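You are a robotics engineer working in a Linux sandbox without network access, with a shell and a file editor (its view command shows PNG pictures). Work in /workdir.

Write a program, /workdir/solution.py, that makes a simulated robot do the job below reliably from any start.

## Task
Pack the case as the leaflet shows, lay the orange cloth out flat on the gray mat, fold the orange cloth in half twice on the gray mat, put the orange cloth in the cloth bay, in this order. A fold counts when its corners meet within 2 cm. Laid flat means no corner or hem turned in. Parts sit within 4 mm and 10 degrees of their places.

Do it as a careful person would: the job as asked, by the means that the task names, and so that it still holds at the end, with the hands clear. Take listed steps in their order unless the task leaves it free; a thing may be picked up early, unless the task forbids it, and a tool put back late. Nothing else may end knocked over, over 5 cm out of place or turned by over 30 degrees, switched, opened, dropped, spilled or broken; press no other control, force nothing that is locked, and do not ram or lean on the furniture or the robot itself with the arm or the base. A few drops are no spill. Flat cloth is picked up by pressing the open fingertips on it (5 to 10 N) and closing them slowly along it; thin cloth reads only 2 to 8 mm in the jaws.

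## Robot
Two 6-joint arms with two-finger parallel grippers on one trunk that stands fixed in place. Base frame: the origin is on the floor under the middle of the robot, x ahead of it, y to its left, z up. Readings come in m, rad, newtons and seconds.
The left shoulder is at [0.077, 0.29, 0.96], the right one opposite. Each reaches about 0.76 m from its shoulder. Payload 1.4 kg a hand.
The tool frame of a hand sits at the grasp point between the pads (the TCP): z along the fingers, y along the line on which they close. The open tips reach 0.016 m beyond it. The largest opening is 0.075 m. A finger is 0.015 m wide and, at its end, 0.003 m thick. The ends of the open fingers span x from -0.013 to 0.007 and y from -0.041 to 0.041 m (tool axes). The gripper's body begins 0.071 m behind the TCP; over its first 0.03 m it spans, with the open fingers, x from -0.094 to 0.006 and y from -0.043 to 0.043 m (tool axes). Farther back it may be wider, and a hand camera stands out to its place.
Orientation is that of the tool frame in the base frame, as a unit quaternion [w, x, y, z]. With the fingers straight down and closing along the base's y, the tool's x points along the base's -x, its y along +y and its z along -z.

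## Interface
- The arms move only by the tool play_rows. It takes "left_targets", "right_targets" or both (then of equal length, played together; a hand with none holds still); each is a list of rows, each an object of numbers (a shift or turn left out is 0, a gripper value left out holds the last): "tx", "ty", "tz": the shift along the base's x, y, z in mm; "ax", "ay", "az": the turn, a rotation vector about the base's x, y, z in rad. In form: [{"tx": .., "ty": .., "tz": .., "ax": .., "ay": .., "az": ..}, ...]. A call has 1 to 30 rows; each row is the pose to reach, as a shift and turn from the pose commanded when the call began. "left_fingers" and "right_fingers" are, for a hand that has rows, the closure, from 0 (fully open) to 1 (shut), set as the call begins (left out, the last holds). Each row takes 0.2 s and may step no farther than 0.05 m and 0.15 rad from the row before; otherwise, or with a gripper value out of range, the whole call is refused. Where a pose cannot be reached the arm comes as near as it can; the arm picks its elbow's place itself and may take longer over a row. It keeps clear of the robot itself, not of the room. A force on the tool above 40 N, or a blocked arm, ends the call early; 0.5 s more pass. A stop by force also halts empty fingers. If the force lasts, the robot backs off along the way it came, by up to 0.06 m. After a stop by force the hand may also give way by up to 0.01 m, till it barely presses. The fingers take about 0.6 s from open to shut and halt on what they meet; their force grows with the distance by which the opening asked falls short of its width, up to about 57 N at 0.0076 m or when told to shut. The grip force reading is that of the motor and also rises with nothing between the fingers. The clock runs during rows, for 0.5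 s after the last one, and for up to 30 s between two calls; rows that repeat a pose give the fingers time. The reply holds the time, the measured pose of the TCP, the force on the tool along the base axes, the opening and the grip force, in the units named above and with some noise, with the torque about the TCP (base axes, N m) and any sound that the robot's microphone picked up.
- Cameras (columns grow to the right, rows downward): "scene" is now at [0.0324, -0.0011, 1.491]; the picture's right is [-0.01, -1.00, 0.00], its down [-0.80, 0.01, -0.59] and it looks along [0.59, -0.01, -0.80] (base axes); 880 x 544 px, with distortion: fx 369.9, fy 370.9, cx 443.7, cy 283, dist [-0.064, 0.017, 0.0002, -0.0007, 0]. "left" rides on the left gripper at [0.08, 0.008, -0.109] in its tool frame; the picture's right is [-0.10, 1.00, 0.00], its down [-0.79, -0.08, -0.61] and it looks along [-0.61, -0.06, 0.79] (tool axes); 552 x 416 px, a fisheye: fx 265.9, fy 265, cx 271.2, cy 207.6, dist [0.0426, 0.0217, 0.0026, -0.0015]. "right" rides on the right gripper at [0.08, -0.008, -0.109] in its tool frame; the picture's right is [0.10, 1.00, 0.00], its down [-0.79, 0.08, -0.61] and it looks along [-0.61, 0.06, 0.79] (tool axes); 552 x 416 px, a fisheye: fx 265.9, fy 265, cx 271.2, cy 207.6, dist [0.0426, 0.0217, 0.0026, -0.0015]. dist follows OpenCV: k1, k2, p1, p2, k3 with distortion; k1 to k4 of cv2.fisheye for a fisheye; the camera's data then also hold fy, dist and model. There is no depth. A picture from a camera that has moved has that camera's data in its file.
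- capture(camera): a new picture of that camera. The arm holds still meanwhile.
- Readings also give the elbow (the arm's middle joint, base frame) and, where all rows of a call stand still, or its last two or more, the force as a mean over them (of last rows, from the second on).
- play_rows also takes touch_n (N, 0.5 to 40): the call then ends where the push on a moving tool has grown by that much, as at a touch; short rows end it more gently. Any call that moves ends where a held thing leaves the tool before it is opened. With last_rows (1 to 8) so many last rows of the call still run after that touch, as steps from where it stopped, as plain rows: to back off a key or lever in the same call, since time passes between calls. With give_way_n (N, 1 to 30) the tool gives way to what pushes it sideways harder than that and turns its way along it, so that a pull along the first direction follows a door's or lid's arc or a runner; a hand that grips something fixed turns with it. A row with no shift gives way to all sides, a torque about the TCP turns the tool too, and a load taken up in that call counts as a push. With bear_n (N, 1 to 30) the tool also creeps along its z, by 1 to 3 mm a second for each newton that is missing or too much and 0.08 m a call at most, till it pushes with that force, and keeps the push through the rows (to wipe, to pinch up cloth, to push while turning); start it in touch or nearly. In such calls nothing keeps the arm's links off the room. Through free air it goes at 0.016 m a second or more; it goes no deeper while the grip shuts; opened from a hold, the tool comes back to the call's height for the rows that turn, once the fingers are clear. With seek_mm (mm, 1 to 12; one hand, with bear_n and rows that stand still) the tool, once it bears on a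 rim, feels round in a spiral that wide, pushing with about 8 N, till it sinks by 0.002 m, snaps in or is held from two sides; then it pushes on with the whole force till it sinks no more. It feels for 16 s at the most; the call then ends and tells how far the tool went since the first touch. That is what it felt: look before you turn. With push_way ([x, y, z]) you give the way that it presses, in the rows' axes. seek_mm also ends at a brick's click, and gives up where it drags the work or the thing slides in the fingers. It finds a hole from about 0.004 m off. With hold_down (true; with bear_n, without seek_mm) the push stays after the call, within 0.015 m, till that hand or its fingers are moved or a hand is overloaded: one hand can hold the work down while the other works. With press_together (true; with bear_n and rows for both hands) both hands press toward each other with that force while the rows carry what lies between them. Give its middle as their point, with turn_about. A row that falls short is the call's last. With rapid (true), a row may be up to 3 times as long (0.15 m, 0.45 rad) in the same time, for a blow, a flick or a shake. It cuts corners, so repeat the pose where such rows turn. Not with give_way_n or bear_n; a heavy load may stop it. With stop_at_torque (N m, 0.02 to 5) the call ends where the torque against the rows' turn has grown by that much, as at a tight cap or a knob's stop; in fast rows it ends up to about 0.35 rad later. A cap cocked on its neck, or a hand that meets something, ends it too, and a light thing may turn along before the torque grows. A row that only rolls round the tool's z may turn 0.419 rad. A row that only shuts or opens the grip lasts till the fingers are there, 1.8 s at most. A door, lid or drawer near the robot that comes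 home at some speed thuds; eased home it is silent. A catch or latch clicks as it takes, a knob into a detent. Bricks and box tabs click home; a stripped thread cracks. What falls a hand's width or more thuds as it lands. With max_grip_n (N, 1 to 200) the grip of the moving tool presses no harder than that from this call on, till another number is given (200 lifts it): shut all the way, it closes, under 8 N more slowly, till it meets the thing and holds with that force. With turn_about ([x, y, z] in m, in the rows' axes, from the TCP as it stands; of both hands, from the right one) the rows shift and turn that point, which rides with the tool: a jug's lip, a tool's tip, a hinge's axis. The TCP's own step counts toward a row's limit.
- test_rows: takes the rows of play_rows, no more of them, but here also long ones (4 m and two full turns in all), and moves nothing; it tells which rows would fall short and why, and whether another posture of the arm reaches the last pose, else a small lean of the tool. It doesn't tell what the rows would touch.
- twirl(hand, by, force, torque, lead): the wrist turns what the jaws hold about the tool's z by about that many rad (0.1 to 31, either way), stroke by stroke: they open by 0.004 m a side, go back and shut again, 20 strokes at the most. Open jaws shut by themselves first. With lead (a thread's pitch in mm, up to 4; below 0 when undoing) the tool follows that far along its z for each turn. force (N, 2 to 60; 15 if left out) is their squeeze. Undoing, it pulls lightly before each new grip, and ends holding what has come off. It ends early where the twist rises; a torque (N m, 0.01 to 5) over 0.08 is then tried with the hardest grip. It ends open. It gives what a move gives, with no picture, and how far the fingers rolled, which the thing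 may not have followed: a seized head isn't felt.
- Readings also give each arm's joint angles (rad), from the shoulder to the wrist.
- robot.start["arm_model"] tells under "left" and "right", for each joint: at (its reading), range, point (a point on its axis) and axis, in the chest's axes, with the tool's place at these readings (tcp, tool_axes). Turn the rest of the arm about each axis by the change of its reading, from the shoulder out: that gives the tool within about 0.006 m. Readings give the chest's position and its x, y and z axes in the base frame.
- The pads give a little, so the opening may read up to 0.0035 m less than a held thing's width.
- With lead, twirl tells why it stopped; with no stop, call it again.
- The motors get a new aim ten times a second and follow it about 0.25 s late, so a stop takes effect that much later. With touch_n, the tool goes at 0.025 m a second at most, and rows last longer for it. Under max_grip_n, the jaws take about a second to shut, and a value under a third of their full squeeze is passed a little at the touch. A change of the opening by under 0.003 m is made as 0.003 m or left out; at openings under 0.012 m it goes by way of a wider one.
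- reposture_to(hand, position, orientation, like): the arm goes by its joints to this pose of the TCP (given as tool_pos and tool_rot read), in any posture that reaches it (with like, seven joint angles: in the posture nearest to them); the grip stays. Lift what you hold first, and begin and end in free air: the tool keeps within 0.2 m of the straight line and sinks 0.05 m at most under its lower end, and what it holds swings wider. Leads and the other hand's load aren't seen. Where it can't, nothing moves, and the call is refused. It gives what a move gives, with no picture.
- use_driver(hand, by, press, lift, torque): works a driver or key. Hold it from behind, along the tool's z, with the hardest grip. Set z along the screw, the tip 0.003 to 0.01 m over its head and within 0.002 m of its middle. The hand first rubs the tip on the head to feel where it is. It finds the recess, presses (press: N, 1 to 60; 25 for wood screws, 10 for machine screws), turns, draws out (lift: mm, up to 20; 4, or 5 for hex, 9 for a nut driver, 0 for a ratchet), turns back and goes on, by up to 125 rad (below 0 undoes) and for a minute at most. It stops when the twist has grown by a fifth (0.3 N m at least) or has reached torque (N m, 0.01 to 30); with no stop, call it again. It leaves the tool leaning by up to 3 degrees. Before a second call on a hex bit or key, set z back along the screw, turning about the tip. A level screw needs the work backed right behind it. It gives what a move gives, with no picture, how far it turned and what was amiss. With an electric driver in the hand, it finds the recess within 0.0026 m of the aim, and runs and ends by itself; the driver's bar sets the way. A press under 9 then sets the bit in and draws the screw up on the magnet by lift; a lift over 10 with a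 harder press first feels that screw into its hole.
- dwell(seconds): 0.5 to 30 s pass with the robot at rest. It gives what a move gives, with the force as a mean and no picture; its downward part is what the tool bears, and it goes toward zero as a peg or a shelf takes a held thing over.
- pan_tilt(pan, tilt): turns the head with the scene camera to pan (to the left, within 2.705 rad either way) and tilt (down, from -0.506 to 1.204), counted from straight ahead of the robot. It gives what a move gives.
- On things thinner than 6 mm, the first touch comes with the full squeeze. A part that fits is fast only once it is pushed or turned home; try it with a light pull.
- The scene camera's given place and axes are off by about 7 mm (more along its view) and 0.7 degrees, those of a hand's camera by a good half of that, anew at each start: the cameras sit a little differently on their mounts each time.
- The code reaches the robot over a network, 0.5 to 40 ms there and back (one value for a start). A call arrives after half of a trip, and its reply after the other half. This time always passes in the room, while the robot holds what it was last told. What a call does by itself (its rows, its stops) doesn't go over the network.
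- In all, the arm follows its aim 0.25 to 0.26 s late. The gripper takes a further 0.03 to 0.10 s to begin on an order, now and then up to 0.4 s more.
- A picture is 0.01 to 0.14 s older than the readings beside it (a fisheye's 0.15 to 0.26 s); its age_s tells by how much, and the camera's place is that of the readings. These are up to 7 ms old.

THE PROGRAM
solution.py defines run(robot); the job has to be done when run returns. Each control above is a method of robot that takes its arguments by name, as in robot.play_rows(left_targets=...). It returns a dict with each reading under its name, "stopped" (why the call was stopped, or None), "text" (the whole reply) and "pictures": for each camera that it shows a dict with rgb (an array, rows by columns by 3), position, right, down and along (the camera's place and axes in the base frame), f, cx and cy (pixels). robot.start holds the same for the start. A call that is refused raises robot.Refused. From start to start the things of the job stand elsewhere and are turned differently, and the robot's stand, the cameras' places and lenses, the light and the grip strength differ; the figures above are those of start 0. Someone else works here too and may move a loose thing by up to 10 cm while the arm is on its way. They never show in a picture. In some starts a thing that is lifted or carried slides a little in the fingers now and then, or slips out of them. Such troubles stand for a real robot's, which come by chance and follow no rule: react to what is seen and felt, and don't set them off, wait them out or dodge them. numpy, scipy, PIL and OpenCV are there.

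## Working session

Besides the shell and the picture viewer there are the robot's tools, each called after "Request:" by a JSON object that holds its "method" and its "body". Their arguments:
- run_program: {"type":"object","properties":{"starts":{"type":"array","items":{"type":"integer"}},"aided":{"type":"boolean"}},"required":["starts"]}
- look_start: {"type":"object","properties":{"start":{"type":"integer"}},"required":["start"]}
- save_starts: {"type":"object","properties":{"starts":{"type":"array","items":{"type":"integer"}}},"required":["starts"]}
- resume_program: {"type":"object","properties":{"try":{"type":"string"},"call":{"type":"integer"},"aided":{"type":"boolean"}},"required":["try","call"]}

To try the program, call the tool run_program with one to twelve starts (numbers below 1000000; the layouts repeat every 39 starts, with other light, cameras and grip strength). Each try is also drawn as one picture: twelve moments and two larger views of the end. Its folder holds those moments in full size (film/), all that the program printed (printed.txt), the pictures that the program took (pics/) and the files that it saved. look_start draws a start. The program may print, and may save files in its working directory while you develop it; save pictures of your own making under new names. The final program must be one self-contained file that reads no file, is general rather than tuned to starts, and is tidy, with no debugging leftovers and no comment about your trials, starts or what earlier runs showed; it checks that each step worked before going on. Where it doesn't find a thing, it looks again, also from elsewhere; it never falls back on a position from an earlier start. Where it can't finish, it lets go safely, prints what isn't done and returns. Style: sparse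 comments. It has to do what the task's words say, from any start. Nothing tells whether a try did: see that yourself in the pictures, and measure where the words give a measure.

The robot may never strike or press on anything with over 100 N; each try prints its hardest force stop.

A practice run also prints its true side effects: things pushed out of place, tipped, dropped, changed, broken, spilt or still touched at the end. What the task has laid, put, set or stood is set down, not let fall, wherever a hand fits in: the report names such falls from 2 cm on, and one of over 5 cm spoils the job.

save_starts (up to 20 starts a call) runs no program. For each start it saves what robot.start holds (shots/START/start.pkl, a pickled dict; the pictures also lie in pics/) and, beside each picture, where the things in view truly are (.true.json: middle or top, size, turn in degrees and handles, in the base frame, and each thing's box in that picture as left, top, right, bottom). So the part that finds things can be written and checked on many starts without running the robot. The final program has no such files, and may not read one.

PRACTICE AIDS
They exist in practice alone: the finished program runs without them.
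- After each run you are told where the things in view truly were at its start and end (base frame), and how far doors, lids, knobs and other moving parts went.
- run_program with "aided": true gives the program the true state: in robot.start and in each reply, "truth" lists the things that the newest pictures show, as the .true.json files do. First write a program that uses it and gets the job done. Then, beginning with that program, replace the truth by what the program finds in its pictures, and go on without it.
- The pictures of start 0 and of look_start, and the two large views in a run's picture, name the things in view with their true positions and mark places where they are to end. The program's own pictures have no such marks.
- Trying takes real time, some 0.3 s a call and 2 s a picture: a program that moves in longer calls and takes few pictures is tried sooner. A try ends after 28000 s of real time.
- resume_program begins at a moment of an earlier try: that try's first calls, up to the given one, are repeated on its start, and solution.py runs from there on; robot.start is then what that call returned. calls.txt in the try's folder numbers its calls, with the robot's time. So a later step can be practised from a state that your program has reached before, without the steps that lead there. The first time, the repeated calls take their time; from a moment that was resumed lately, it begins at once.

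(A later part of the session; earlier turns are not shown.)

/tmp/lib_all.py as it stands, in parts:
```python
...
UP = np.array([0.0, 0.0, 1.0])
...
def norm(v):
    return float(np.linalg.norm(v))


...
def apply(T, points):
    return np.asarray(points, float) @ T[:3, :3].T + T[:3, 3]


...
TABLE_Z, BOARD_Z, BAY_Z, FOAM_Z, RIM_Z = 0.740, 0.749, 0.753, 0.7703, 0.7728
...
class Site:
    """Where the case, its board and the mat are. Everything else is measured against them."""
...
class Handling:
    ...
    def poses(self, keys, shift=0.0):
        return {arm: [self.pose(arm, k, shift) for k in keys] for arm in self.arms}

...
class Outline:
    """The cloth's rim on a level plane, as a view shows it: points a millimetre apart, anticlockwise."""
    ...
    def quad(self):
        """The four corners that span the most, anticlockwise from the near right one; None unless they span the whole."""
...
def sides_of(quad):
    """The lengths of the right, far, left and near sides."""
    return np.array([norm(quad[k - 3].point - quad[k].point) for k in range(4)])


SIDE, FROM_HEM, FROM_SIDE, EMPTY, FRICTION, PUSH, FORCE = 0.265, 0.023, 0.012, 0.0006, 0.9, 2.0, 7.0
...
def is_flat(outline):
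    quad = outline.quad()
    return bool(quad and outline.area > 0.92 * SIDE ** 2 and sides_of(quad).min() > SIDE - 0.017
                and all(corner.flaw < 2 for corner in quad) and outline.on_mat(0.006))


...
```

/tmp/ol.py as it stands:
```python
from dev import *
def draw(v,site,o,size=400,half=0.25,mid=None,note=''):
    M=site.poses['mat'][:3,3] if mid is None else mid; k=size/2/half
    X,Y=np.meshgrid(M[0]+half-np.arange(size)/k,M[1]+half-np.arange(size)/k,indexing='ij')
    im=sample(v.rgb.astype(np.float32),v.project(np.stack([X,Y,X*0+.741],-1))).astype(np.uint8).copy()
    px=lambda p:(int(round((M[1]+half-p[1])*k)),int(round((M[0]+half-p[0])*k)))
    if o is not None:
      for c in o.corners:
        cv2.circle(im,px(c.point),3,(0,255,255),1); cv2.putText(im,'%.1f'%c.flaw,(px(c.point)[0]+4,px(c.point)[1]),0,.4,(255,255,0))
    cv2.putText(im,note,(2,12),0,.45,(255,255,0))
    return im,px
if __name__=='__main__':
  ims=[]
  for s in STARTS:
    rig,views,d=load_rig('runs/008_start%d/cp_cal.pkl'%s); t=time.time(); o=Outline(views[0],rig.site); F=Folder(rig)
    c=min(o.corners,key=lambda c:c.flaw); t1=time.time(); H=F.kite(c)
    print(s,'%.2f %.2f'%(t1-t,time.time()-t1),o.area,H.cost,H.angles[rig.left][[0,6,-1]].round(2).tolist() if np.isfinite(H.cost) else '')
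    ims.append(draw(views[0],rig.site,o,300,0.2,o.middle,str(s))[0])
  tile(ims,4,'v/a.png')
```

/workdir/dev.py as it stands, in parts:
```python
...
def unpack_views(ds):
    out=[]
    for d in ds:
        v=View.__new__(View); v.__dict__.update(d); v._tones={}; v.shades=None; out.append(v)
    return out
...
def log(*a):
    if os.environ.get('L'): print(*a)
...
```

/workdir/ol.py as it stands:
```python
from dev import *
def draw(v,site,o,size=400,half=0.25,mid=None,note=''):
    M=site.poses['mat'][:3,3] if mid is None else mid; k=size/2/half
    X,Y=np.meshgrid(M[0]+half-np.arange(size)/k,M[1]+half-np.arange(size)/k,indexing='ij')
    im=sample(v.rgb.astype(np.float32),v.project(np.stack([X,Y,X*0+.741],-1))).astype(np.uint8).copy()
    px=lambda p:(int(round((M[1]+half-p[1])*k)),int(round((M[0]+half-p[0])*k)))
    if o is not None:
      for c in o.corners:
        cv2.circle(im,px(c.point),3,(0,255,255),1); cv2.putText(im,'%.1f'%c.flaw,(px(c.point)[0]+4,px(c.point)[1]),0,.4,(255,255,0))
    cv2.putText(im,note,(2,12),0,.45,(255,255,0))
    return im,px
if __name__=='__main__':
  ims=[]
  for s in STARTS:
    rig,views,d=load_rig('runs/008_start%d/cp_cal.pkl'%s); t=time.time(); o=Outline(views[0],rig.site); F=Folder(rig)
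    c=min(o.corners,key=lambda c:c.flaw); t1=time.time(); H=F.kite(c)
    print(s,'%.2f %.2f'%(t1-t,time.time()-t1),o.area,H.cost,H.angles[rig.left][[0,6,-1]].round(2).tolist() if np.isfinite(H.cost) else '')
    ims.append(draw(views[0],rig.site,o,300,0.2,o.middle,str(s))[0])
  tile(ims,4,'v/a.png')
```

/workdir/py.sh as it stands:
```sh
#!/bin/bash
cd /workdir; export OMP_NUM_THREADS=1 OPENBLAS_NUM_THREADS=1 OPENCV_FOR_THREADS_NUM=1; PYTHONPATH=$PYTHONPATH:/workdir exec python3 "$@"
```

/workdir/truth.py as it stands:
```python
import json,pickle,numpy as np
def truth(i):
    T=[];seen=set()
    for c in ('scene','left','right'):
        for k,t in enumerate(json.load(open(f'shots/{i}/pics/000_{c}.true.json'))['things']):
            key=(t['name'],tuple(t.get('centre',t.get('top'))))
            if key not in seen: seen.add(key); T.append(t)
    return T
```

View /workdir/v/a.png

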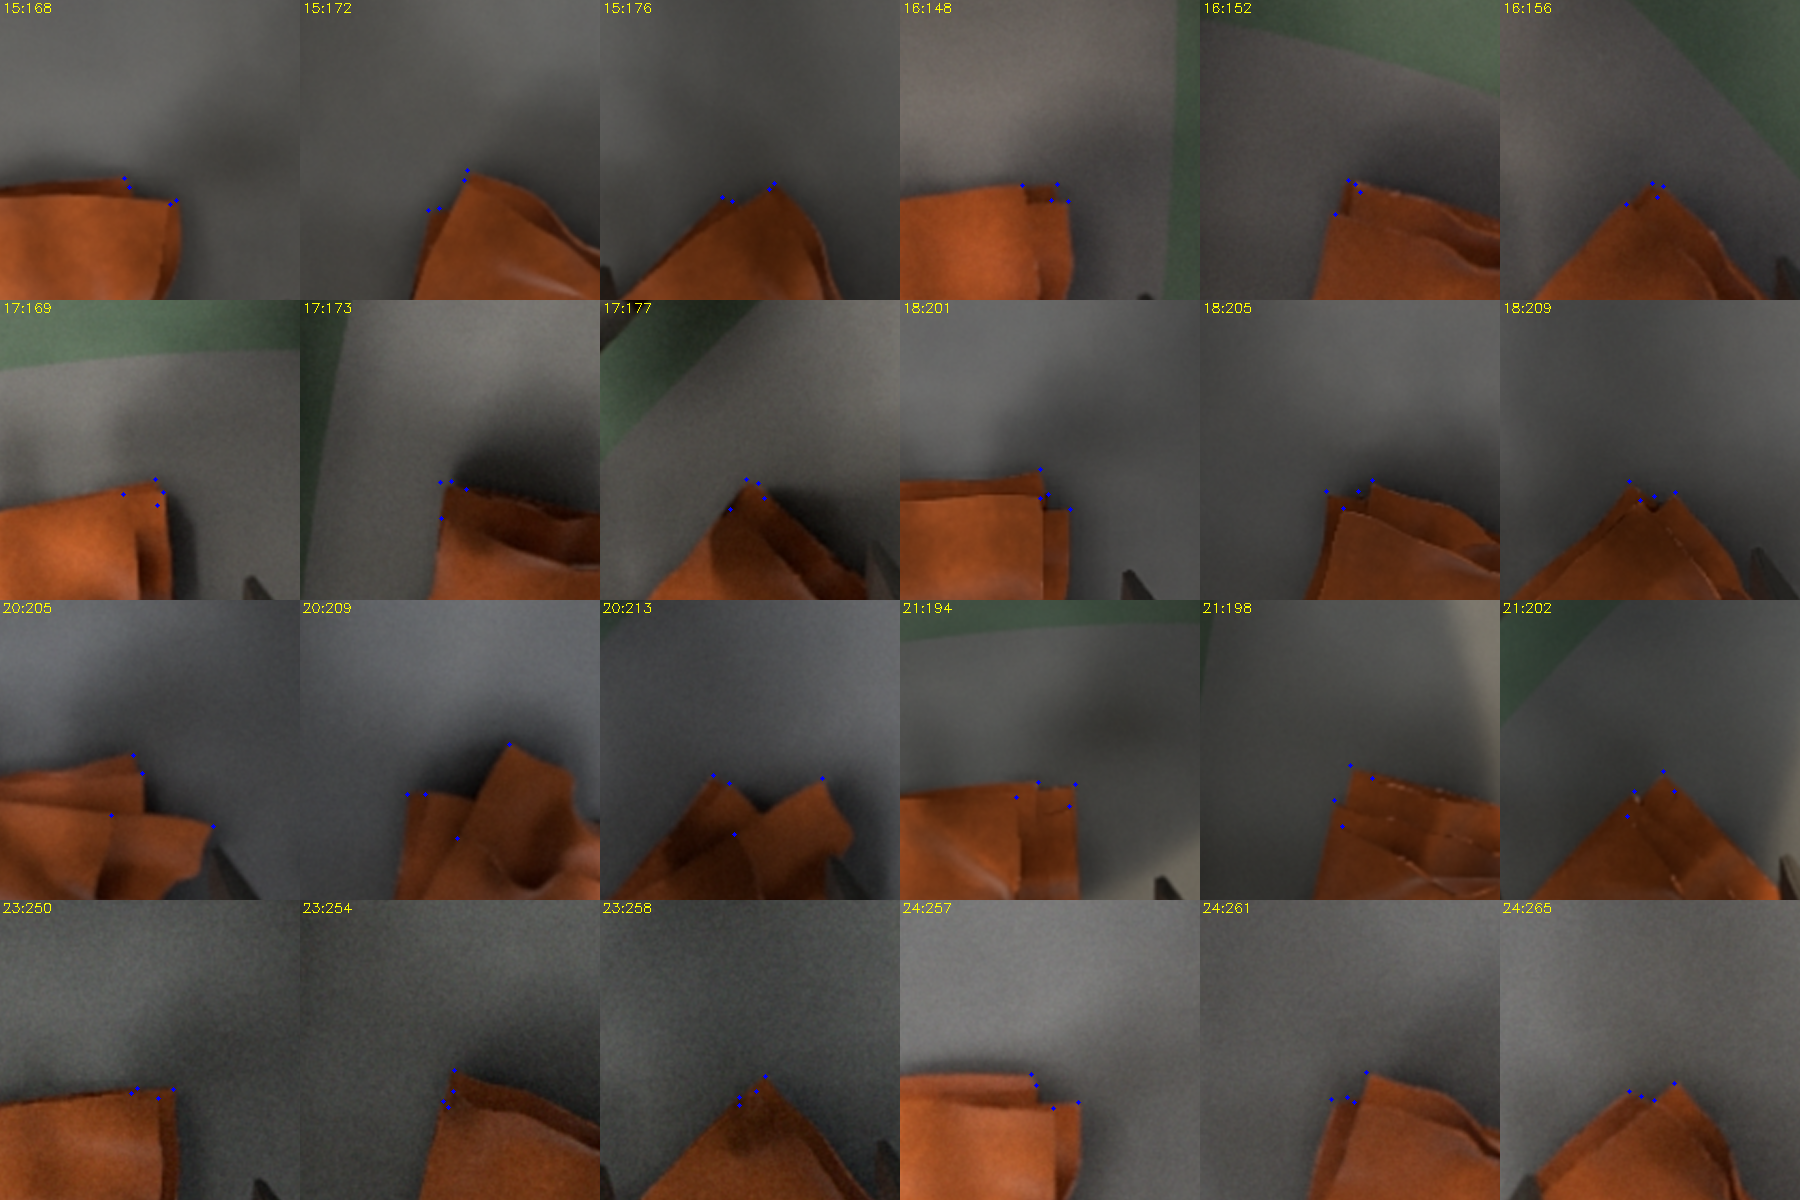

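```bash
cd /workdir && for s in 15 16 17 18 20 21 23 24 29; do echo -n "$s: "; awk '/checkpoint f2/{f=1} f' runs/044_start$s/log.txt | grep -E "  shut|  carried|in bay|press \[" | cut -d' ' -f3- | sed 's/  */ /g' | tr '\n' '|' | cut -c1-420; echo; done; grep -E "DO |area|SETBACK|BRUSH|gains" runs/044_start22/log.txt | cut -c1-210
```

```text
15: press [('right', [-37, -29], [-0.08, 0.15, -0.12], [0.0, 0.0, 0.0]), ('left', [-40, 66], [-0.0, -0.15, 0.6], [-0.0, -0.15, 0.6])] cost 0.1463| shut right 0.0037 7.5000| carried right 0.0022 52.0000 miss [3. 1.8 2.1] F [-4. 0.3 1.2]|in bay 0.2480 [-0.0813 -0.0752] [0.0614 0.0615] [0.1327 0.1325 0.1354 0.1247]|

16: press [('right', [-9, 49], [0.08, 0.15, -0.18], [0.0, 0.0, 0.0]), ('left', [-26, 138], [0.3, -0.15, 0.6], [0.3, -0.15, 0.6])] cost 0.0724| shut right 0.0035 6.3000| carried right 0.0020 56.4000 miss [2.1 1.4 1.5] F [-2.3 0.9 2.2]|in bay 0.2554 [-0.0741 -0.0642] [0.0627 0.076 ] [0.1317 0.1313 0.1312 0.1411]|

17: press [('right', [-62, 9], [0.13, 0.15, -0.12], [0.0, 0.0, 0.0]), ('left', [-87, 97], [0.3, -0.3, 0.6], [0.3, -0.3, 0.6])] cost 0.0724| shut right 0.0017 54.7000| carried right 0.0017 55.0000 miss [1.7 0.3 5.3] F [-4.4 0. 0.1]|in bay 0.2591 [-0.0732 -0.0582] [0.0643 0.0841] [0.1301 0.1268 0.1286 0.1435]|

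18: press [('right', [-31, -24], [0.01, 0.15, -0.18], [0.0, 0.0, 0.0]), ('left', [-47, 64], [0.3, -0.15, 0.6], [0.3, -0.15, 0.6])] cost 0.0724| shut right 0.0026 10.6000| carried right 0.0026 9.9000 miss [0.9 0.4 0.2] F [-5.3 0.1 1.7]|in bay 0.2632 [-0.0753 -0.0641] [0.0688 0.072 ] [0.1366 0.1267 0.1375 0.1341]|

20: press [('right', [-55, -17], [0.05, 0.15, -0.18], [0.0, 0.0, 0.0]), ('left', [-72, 67], [0.3, -0.15, 0.6], [0.3, -0.15, 0.6])] cost 0.0724| shut right 0.0032 6.4000| carried right 0.0032 6.5000 miss [ 2.6 -2.1 1.8] F [-4.8 0.9 0.1]|in bay 0.2651 [-0.0688 -0.0618] [0.0725 0.0837] [0.1293 0.1366 0.129 0.1442]|

21: press [('right', [-60, -3], [0.05, 0.15, -0.12], [0.0, 0.0, 0.0]), ('left', [-79, 87], [0.3, -0.15, 0.6], [0.3, -0.15, 0.6])] cost 0.0724| shut right 0.0016 50.9000| carried right 0.0016 50.9000 miss [ 1.3 0.5 -1.2] F [-4.4 0.8 0.8]|in bay 0.2694 [-0.071 -0.0568] [0.0696 0.0869] [0.1308 0.1304 0.1347 0.1423]|

23: press [('right', [-1, -32], [0.04, 0.15, -0.12], [0.0, 0.0, 0.0]), ('left', [-17, 59], [0.3, -0.15, 0.6], [0.3, -0.15, 0.6])] cost 0.0917| shut right 0.0024 50.2000| carried right 0.0024 50.2000 miss [-0.4 4. 0.7] F [-3.8 0.9 1.7]|in bay 0.2511 [-0.072 -0.0661] [0.07 0.0699] [0.136 0.1284 0.1343 0.1352]|

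24: press [('right', [-31, -4], [-0.09, 0.15, -0.18], [0.0, 0.0, 0.0]), ('left', [-33, 89], [-0.0, 0.0, 0.6], [-0.0, 0.0, 0.6])] cost 0.0724| shut right 0.0021 53.0000| carried right 0.0021 53.3000 miss [-0. 2.4 1.3] F [-5.4 0.9 1.8]|in bay 0.2596 [-0.073 -0.0602] [0.0701 0.0784] [0.1326 0.1148 0.1429 0.1349]|

29: press [('right', [-2, 2], [0.09, 0.15, -0.12], [0.0, 0.0, 0.0]), ('left', [-23, 92], [0.3, -0.15, 0.6], [0.3, -0.15, 0.6])] cost 0.0724| shut right 0.0029 9.4000| carried right 0.0026 9.3000 miss [-0.2 -0.5 0.4] F [-4.4 0.3 0.1]|in bay 0.2563 [-0.0688 -0.0617] [0.0729 0.0809] [0.1317 0.1317 0.1361 0.1392]|

[27 62s] area 0.296 x(-70,-36 a120 f1.7) 2(-17,7 a81 f0.9) x(-35,188 a101 f1.1) x(-82,209 a67 f4.0) 3(-198,58 a91 f0.4) [160  68 212 190]
[29 62s] DO drag 4.1841 
[41 98s] area 0.372 x(-131,-163 a153 f5.6) 2(-92,-189 a92 f0.4) x(11,75 a86 f0.8) 0(-16,88 a126 f2.7) x(-74,66 a103 f1.6) 3(-195,-7 a94 f0.6) [284  85 142 208]
[44 104s] DO lay 4.1675 
[67 140s] area 0.501 x(-179,-111 a150 f5.1) 2(-178,-146 a93 f0.8) x(29,-6 a119 f1.7) 0(-161,138 a88 f0.6) x(-174,111 a148 f6.8) x(-184,67 a129 f2.5) [250 239  74 214]
[69 140s] DO lay 5.8976 
[93 178s] area 0.883 2(-95,-155 a92 f0.5) x(138,-158 a110 f1.9) 0(152,91 a97 f0.7) 3(-79,101 a100 f0.6) [234 250 232 257]
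[93 178s] gains [57, 34, 14, 32] [[-52, -1], [-21, -10], [-23, 5], [-56, 6]]
[104 198s] area 0.950 2(-154,-156 a90 f0.3) x(88,-158 a127 f2.7) x(103,-143 a133 f2.9) 0(116,87 a98 f0.7) 3(-137,107 a98 f0.6) [243 247 255 264]
[104 198s] gains [1, 24, 25, 12] [[-1, 0], [19, -10], [5, 8], [-5, 1]]
[115 216s] area 0.959 2(-133,-171 a91 f0.4) x(105,-170 a127 f2.2) x(128,-142 a135 f2.5) 0(123,96 a82 f1.0) 3(-129,89 a98 f0.7) [239 267 253 261]
[115 216s] gains [10, 25, 2, 15] [[-10, 8], [15, 3], [1, 1], [-10, 11]]
[126 235s] area 0.957 2(-129,-173 a90 f0.8) x(113,-169 a127 f2.1) x(134,-143 a131 f2.4) 0(123,96 a85 f0.6) 3(-128,88 a96 f0.6) [242 265 251 262]
[126 235s] gains [11, 22, 1, 16] [[-12, 7], [9, 3], [0, 3], [-13, 10]]
[137 253s] area 0.955 2(-124,-175 a90 f0.7) x(117,-168 a130 f2.1) x(138,-144 a130 f2.4) 0(125,98 a82 f0.9) 3(-127,85 a96 f0.6) [241 267 253 261]
[137 253s] gains [15, 23, 0, 15] [[-16, 8], [7, 5], [-4, 3], [-16, 12]]
[148 272s] area 0.957 2(-121,-177 a91 f0.7) x(118,-168 a128 f2.1) x(140,-143 a127 f2.2) 0(125,97 a83 f0.9) 3(-127,84 a99 f0.7) [240 266 252 261]
[148 272s] gains [16, 24, 0, 17] [[-17, 9], [7, 6], [-5, 4], [-17, 12]]
[159 292s] area 0.958 2(-124,-177 a94 f0.6) x(116,-171 a127 f2.1) x(136,-147 a128 f2.4) 0(125,94 a85 f0.8) 3(-127,83 a99 f0.7) [241 266 252 260]
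[159 292s] BRUSH [ 0.136  -0.1716] 0.0147 0.2151
[169 312s] area 0.961 2(-102,-201 a90 f0.7) x(139,-194 a131 f2.1) x(160,-170 a131 f2.3) 0(146,71 a84 f0.8) 3(-106,59 a96 f0.6) [242 266 253 261]
[172 318s] DO lay 4.6346 
[195 353s] area 0.937 2(-184,-149 a94 f0.5) x(49,-131 a131 f2.2) x(68,-107 a135 f2.7) 0(51,134 a85 f0.6) 3(-180,113 a103 f0.9) [234 265 233 263]
[195 353s] gains [1, 33, 59, 31] [[38, 4], [69, -5], [58, -5], [26, 6]]
[206 371s] area 0.954 2(-107,-167 a92 f0.4) x(125,-140 a129 f2.1) x(144,-114 a132 f2.5) 0(116,126 a85 f0.5) 3(-130,93 a99 f0.8) [233 267 249 262]
[206 371s] gains [20, 32, -1, 18] [[-27, 6], [4, -7], [0, -9], [-17, 9]]
[217 390s] area 0.953 2(-113,-172 a84 f0.6) x(123,-148 a134 f2.5) x(145,-125 a128 f2.2) 0(124,116 a82 f0.9) 3(-123,90 a98 f0.6) [262 243 250 262]
[217 390s] gains [21, 7, 21, 20] [[-21, 10], [-15, -22], [-8, 0], [-24, 12]]
[228 408s] area 0.958 2(-113,-172 a84 f0.7) x(123,-154 a128 f2.1) x(145,-129 a131 f2.3) 0(125,114 a83 f0.9) 3(-123,90 a98 f0.8) [262 244 250 262]
[228 408s] gains [21, 7, 19, 19] [[-21, 8], [-16, -20], [-9, 0], [-25, 10]]
[239 425s] area 0.973 2(-138,-162 a82 f0.7) x(99,-140 a131 f2.3) x(121,-116 a132 f2.3) 0(104,125 a86 f0.6) 3(-157,104 a93 f0.4) [263 242 263 267]
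[239 425s] gains [-2, 7, 22, 4] [[-4, 10], [0, -21], [3, 1], [1, 9]]
[250 443s] area 0.963 2(-138,-160 a85 f0.5) x(97,-151 a126 f2.1) x(116,-130 a136 f3.0) 0(111,114 a90 f0.3) 3(-148,104 a93 f0.4) [256 245 261 265]
[250 443s] BRUSH [ 0.1185 -0.149 ] 0.0141 0.1969
[260 464s] area 0.969 2(-121,-183 a80 f0.9) x(120,-173 a128 f2.2) x(142,-149 a129 f2.3) 0(132,92 a92 f0.4) 3(-127,82 a92 f0.5) [266 242 259 266]
[260 464s] gains [11, 0, 22, 14] [[-13, 11], [-13, -8], [-15, 13], [-21, 10]]
[271 482s] area 0.963 2(-119,-183 a80 f0.9) x(119,-173 a125 f2.1) x(139,-149 a132 f2.5) 0(131,91 a95 f0.8) 3(-127,82 a93 f0.5) [238 265 258 266]
[273 482s] DO lay 5.1254 OVER
[296 517s] area 0.623 x(-123,-145 a130 f2.3) x(-101,-163 a132 f2.9) x(36,-142 a101 f0.8) x(9,125 a82 f0.7) 0(-159,91 a95 f0.5) [160 269 172 240]
[296 517s] BRUSH [-0.1198 -0.1664] 0.0141 0.0629
```

```bash
cd /workdir && for s in 15 16 17 18 20 21 23 24 26 27 29; do echo -n "$s: "; grep -E "DO |SETBACK|BRUSH|gains|checkpoint|BADFOLD" runs/044_start$s/log.txt | awk '{printf "%s ", ($3=="DO"||$3=="checkpoint")?$4:$3} END{print $2}' | sed 's/gains/g/g'; done; cat sv.sh
```

```text
15: lay drag lay g g g flat f1 f2 292s]
16: drag lay g g g flat f1 f2 265s]
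17: drag lay g g g g g flat f1 f2 303s]
18: lay lay BRUSH lay g g g g flat f1 f2 352s]
20: drag lay lay lay g g g g flat f1 f2 363s]
21: lay SETBACK drag lay SETBACK lay g g g g flat f1 f2 338s]
23: drag lay lay lay lay g g g g g flat f1 f2 435s]
24: lay lay g g g g g g BRUSH lay g g g flat f1 f2 430s]
26: drag lay g g g flat f1 BADFOLD fetch lay g g g flat f1 BADFOLD fetch lay 506s]
27: drag lay g g g g flat f1 BADFOLD fetch lay drag lay lay g g g g flat 523s]
29: drag lay g g g g flat f1 f2 281s]
#!/bin/bash
# sv.sh RUNNO cols size : top-down views at the surveys (area lines) of each start
a=""; for d in runs/$1_*; do c=$(grep -E "s\]  TRUE" $d/log.txt | sed 's/^\[\([0-9]*\) .*/\1/' | tail -${LAST:-99} | tr '\n' ',' | sed 's/,$//'); a="$a $(basename $d):$c"; done
rm -f v/a.png; ./py.sh osheet.py v/a.png $2 $3 $a 2>&1 | tail -3
```

```bash
cd /workdir && NOC=1 HALF=0.2 ./py.sh osheet.py v/a.png 5 360 044_start22:27,41,67,93,104,169,195,260,296 044_start18:$(grep -E "s\]  TRUE" runs/044_start18/log.txt | sed 's/^\[\([0-9]*\) .*/\1/' | sed -n 3,5p | tr '\n' ',' | sed 's/,$//') 044_start24:$(grep -E "s\]  TRUE" runs/044_start24/log.txt | sed 's/^\[\([0-9]*\) .*/\1/' | sed -n '3p;10p;11p' | tr '\n' ',' | sed 's/,$//') 2>&1 | tail -3; grep -E "s\]  TRUE" runs/044_start22/log.txt | sed -n '4,5p;11,12p;18,20p' | cut -c1-140
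```

```text
[93 178s]  TRUE open 0.8800 top 0.7550 corners [[155, 92, 1], [128, -147, 1], [-97, -156, 1], [-79, 102, 1]]
[104 198s]  TRUE open 0.9500 top 0.7540 corners [[118, 89, 1], [83, -147, 1], [-155, -157, 1], [-137, 108, 1]]
[169 312s]  TRUE open 0.9600 top 0.7500 corners [[148, 71, 1], [140, -175, 1], [-100, -201, 1], [-106, 61, 1]]
[195 353s]  TRUE open 0.9400 top 0.7580 corners [[52, 134, 1], [49, -112, 1], [-186, -149, 1], [-184, 114, 1]]
[260 464s]  TRUE open 0.9700 top 0.7480 corners [[133, 93, 1], [121, -153, 1], [-121, -182, 1], [-127, 83, 1]]
[271 482s]  TRUE open 0.9600 top 0.7480 corners [[133, 93, 1], [118, -154, 1], [-120, -182, 1], [-128, 83, 1]]
[296 517s]  TRUE open 0.6200 top 0.7580 corners [[-161, 92, 2], [-105, -146, 10], [-8, -148, 2], [-60, 107, 2]]
```

View /workdir/v/a.png

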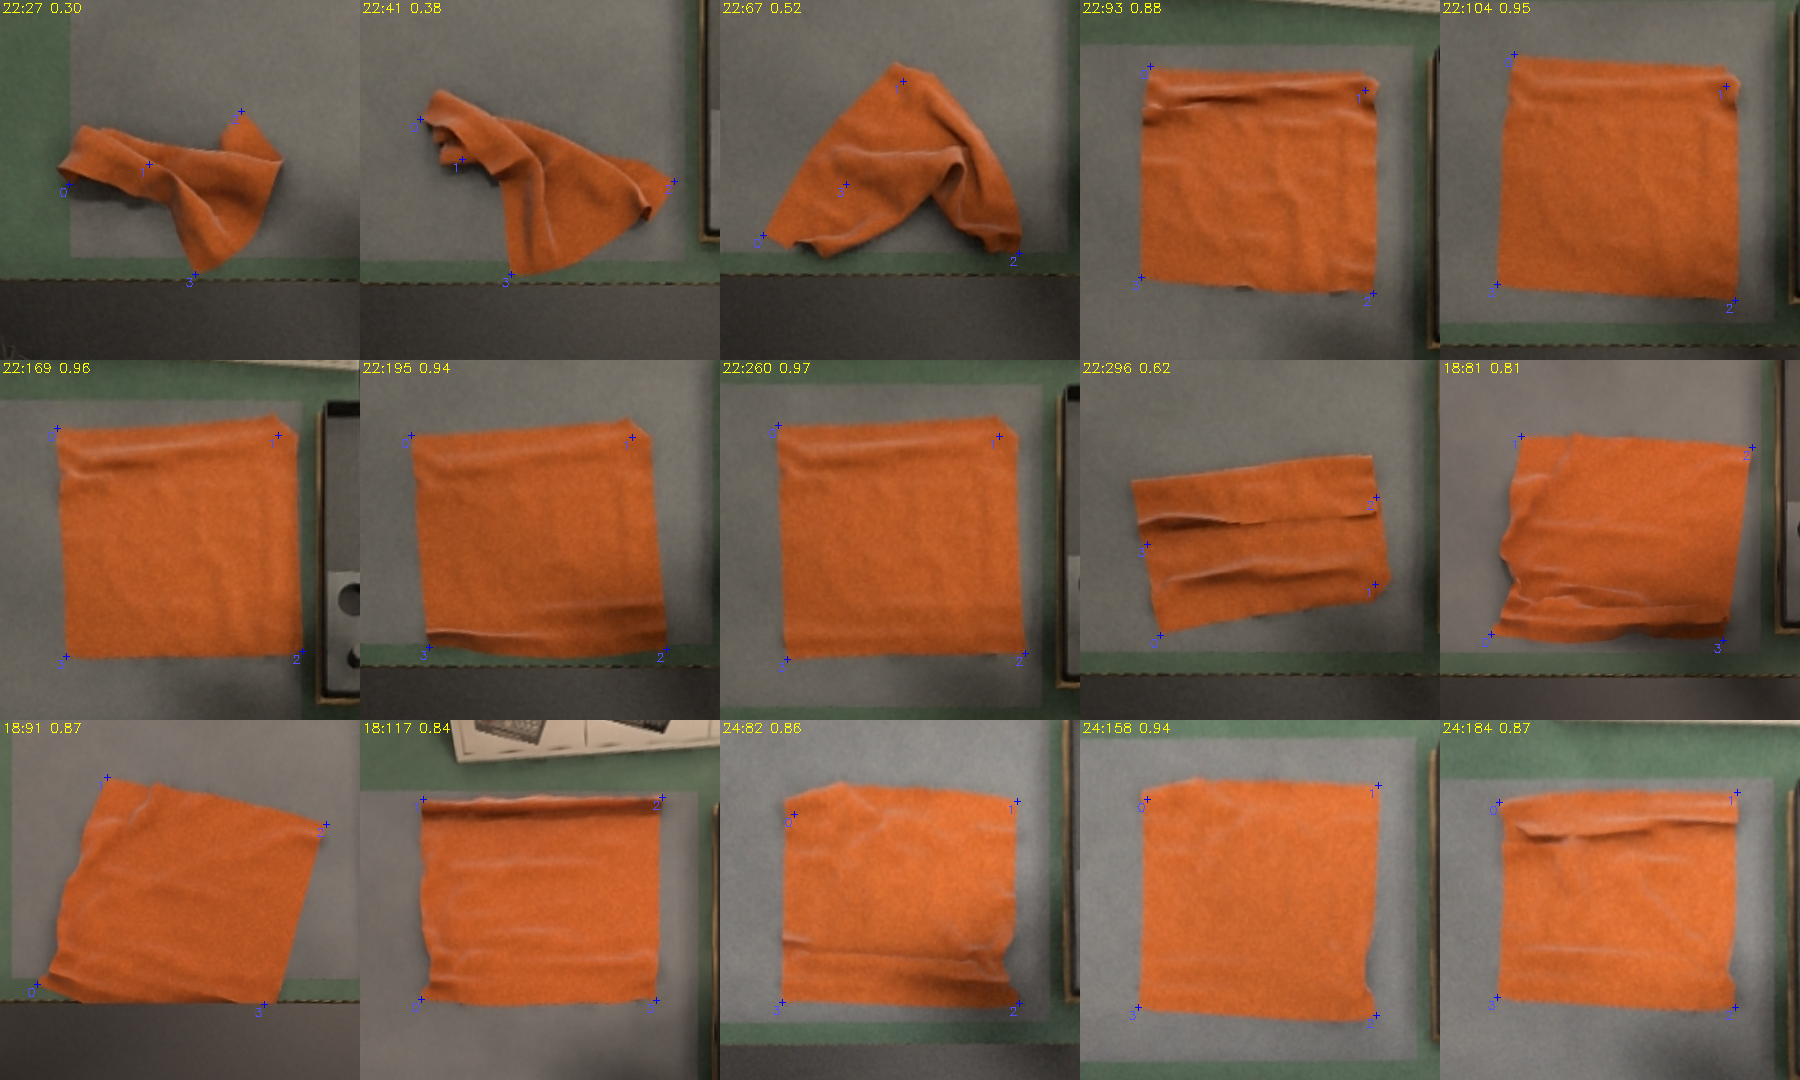

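```bash
cd /workdir && cat > /tmp/fl.py <<'EOF'
from dev import *
import re,ast
T=[];F=[]
for d in sorted(glob.glob('runs/04[34]*')+glob.glob('runs/03[6-9]*')):
  if not os.path.exists(d+'/views.pkl'): continue
  V=pickle.load(open(d+'/views.pkl','rb'))
  if 'site' not in V: continue
  site=Site.__new__(Site); site.__dict__.update(V.pop('site'))
  for l in open(d+'/log.txt'):
    m=re.match(r'\[(\d+) \d+s\]  TRUE open (\S+) top \S+ corners (.*)',l)
    if m and float(m[2])>0.75 and int(m[1]) in V:
        c=apply(site.poses['mat'],np.array(ast.literal_eval(m[3]))/1000+TABLE_Z*UP); o=Outline(unpack_views([V[int(m[1])]])[0],site); q=o.quad()
        if not q or o.area<0.78*SIDE**2 or sides_of(q).min()<SIDE-0.05: continue
        ears=o.ears(); ds=[np.linalg.norm((c-k.point)[:,:2],axis=1).min() for k in q]
        for k,dd in zip(q,ds): (T if dd<0.009 else F).append(k.flaw)
        if max(ds)>0.009 or ears or max(k.flaw for k in q)>1.5: print(d[5:],m[1],'ears',[round(e.blunt*1000) for e in ears],[(int(dd*1000),round(k.flaw,1)) for k,dd in zip(q,ds) if dd>0.009 or k.flaw>1.5],'flat' if is_flat(o) else '')
print(len(T),np.percentile(T,(50,90,95,98,99.5)).round(1),len(F),np.percentile(F,(0,10,25,50)).round(1))
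EOF
./py.sh /tmp/fl.py 2>&1 | grep -v "044_start22 [12][0-9][0-9] " | tail -50
```

```text
038_start11 358 ears [21] [(28, np.float64(3.0))] 
038_start11 509 ears [20] [(28, np.float64(3.0))] 
038_start11 548 ears [22] [(29, np.float64(2.6))] 
038_start11 587 ears [23] [(29, np.float64(3.1))] 
038_start11 673 ears [] [(27, np.float64(1.9))] 
038_start11 684 ears [] [(27, np.float64(1.7))] 
038_start11 695 ears [] [(25, np.float64(2.0))] 
038_start11 706 ears [] [(26, np.float64(1.6))] 
038_start11 717 ears [] [(26, np.float64(1.8))] 
038_start11 728 ears [] [(26, np.float64(1.7))] 
038_start11 739 ears [] [(26, np.float64(1.8))] 
038_start11 750 ears [19] [(27, np.float64(2.0))] 
038_start11 761 ears [] [(27, np.float64(1.8))] 
038_start11 789 ears [] [(27, np.float64(1.9))] 
038_start11 800 ears [] [(29, np.float64(1.8))] 
038_start11 811 ears [20] [(28, np.float64(2.0)), (9, np.float64(0.6))] 
038_start11 822 ears [20] [(28, np.float64(2.3))] 
039_start19 50 ears [] [(6, np.float64(3.0)), (48, np.float64(23.0))] 
039_start19 94 ears [15] [(9, np.float64(2.5))] 
039_start19 105 ears [8] [(5, np.float64(2.1))] 
039_start4 71 ears [] [(4, np.float64(1.9))] 
039_start7 49 ears [] [(4, np.float64(1.7))] 
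043_start12 338 ears [] [(4, np.float64(3.3))] 
043_start12 363 ears [] [(8, np.float64(2.0)), (2, np.float64(1.6))] 
043_start2 480 ears [19] [(14, np.float64(2.7)), (9, np.float64(1.6))] 
043_start2 491 ears [9] [(15, np.float64(2.3))] 
043_start2 502 ears [7] [(15, np.float64(2.3))] 
043_start2 513 ears [] [(15, np.float64(1.9))] flat
043_start5 353 ears [16] [(4, np.float64(2.0))] 
043_start5 364 ears [] [(4, np.float64(1.9))] 
044_start17 74 ears [6] [(7, np.float64(2.1))] 
044_start17 85 ears [7] [(7, np.float64(2.2))] 
044_start17 96 ears [] [(7, np.float64(1.7))] flat
044_start18 117 ears [] [(2, np.float64(1.8))] 
044_start18 128 ears [] [(3, np.float64(1.7))] 
044_start20 121 ears [] [(4, np.float64(1.6))] 
044_start21 110 ears [11] [(5, np.float64(2.6))] 
044_start21 121 ears [] [(4, np.float64(1.7))] 
044_start22 93 ears [] [(15, np.float64(1.9))] 
044_start23 155 ears [] [(3, np.float64(1.6)), (9, np.float64(2.5))] 
044_start24 82 ears [34] [(2, np.float64(2.7)), (17, np.float64(1.3))] 
044_start24 93 ears [21] [(2, np.float64(2.0)), (10, np.float64(1.2))] 
044_start24 104 ears [21] [(3, np.float64(1.7)), (9, np.float64(0.8))] 
044_start24 115 ears [23] [(3, np.float64(1.9)), (10, np.float64(0.7))] 
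044_start24 126 ears [19] [(3, np.float64(1.9)), (9, np.float64(0.7))] 
044_start24 137 ears [22] [(3, np.float64(1.9)), (11, np.float64(0.6))] 
044_start24 148 ears [14] [(2, np.float64(2.0)), (10, np.float64(0.8))] 
044_start24 158 ears [] [(2, np.float64(1.8)), (10, np.float64(0.7))] 
044_start29 73 ears [] [(2, np.float64(1.7))] 
675 [0.6 1.1 1.5 1.9 2.5] 53 [0.6 0.8 1.8 2.1]
```

```bash
cd /workdir; wc -l src/*.py; cat mk.sh; cat /tmp/x.py
```

```text
   248 src/a_geom.py
   268 src/b_edges.py
   421 src/c_arm.py
   131 src/d_parts.py
   168 src/e_find.py
   157 src/f_plan.py
   427 src/g_pack.py
   184 src/h_pinch.py
   130 src/i_outline.py
   214 src/j_cloth.py
   221 src/k_spread.py
   187 src/l_fold.py
    24 src/m_main.py
  2780 total
#!/bin/bash
cat /workdir/src/[a-y]_*.py /workdir/devtail.py $1 > /workdir/solution.py; python3 -m py_compile /workdir/solution.py; date
PICS=('arrived','shut','held')
LIMIT=480
INSPECT=True
def experiment(robot):
    global STOW_H
    STOW_H=(0.005,0.0035)[START%2]
    rig=quick(robot); ClothJob(rig,packed_bodies(rig)).do(); log('DONE')
```

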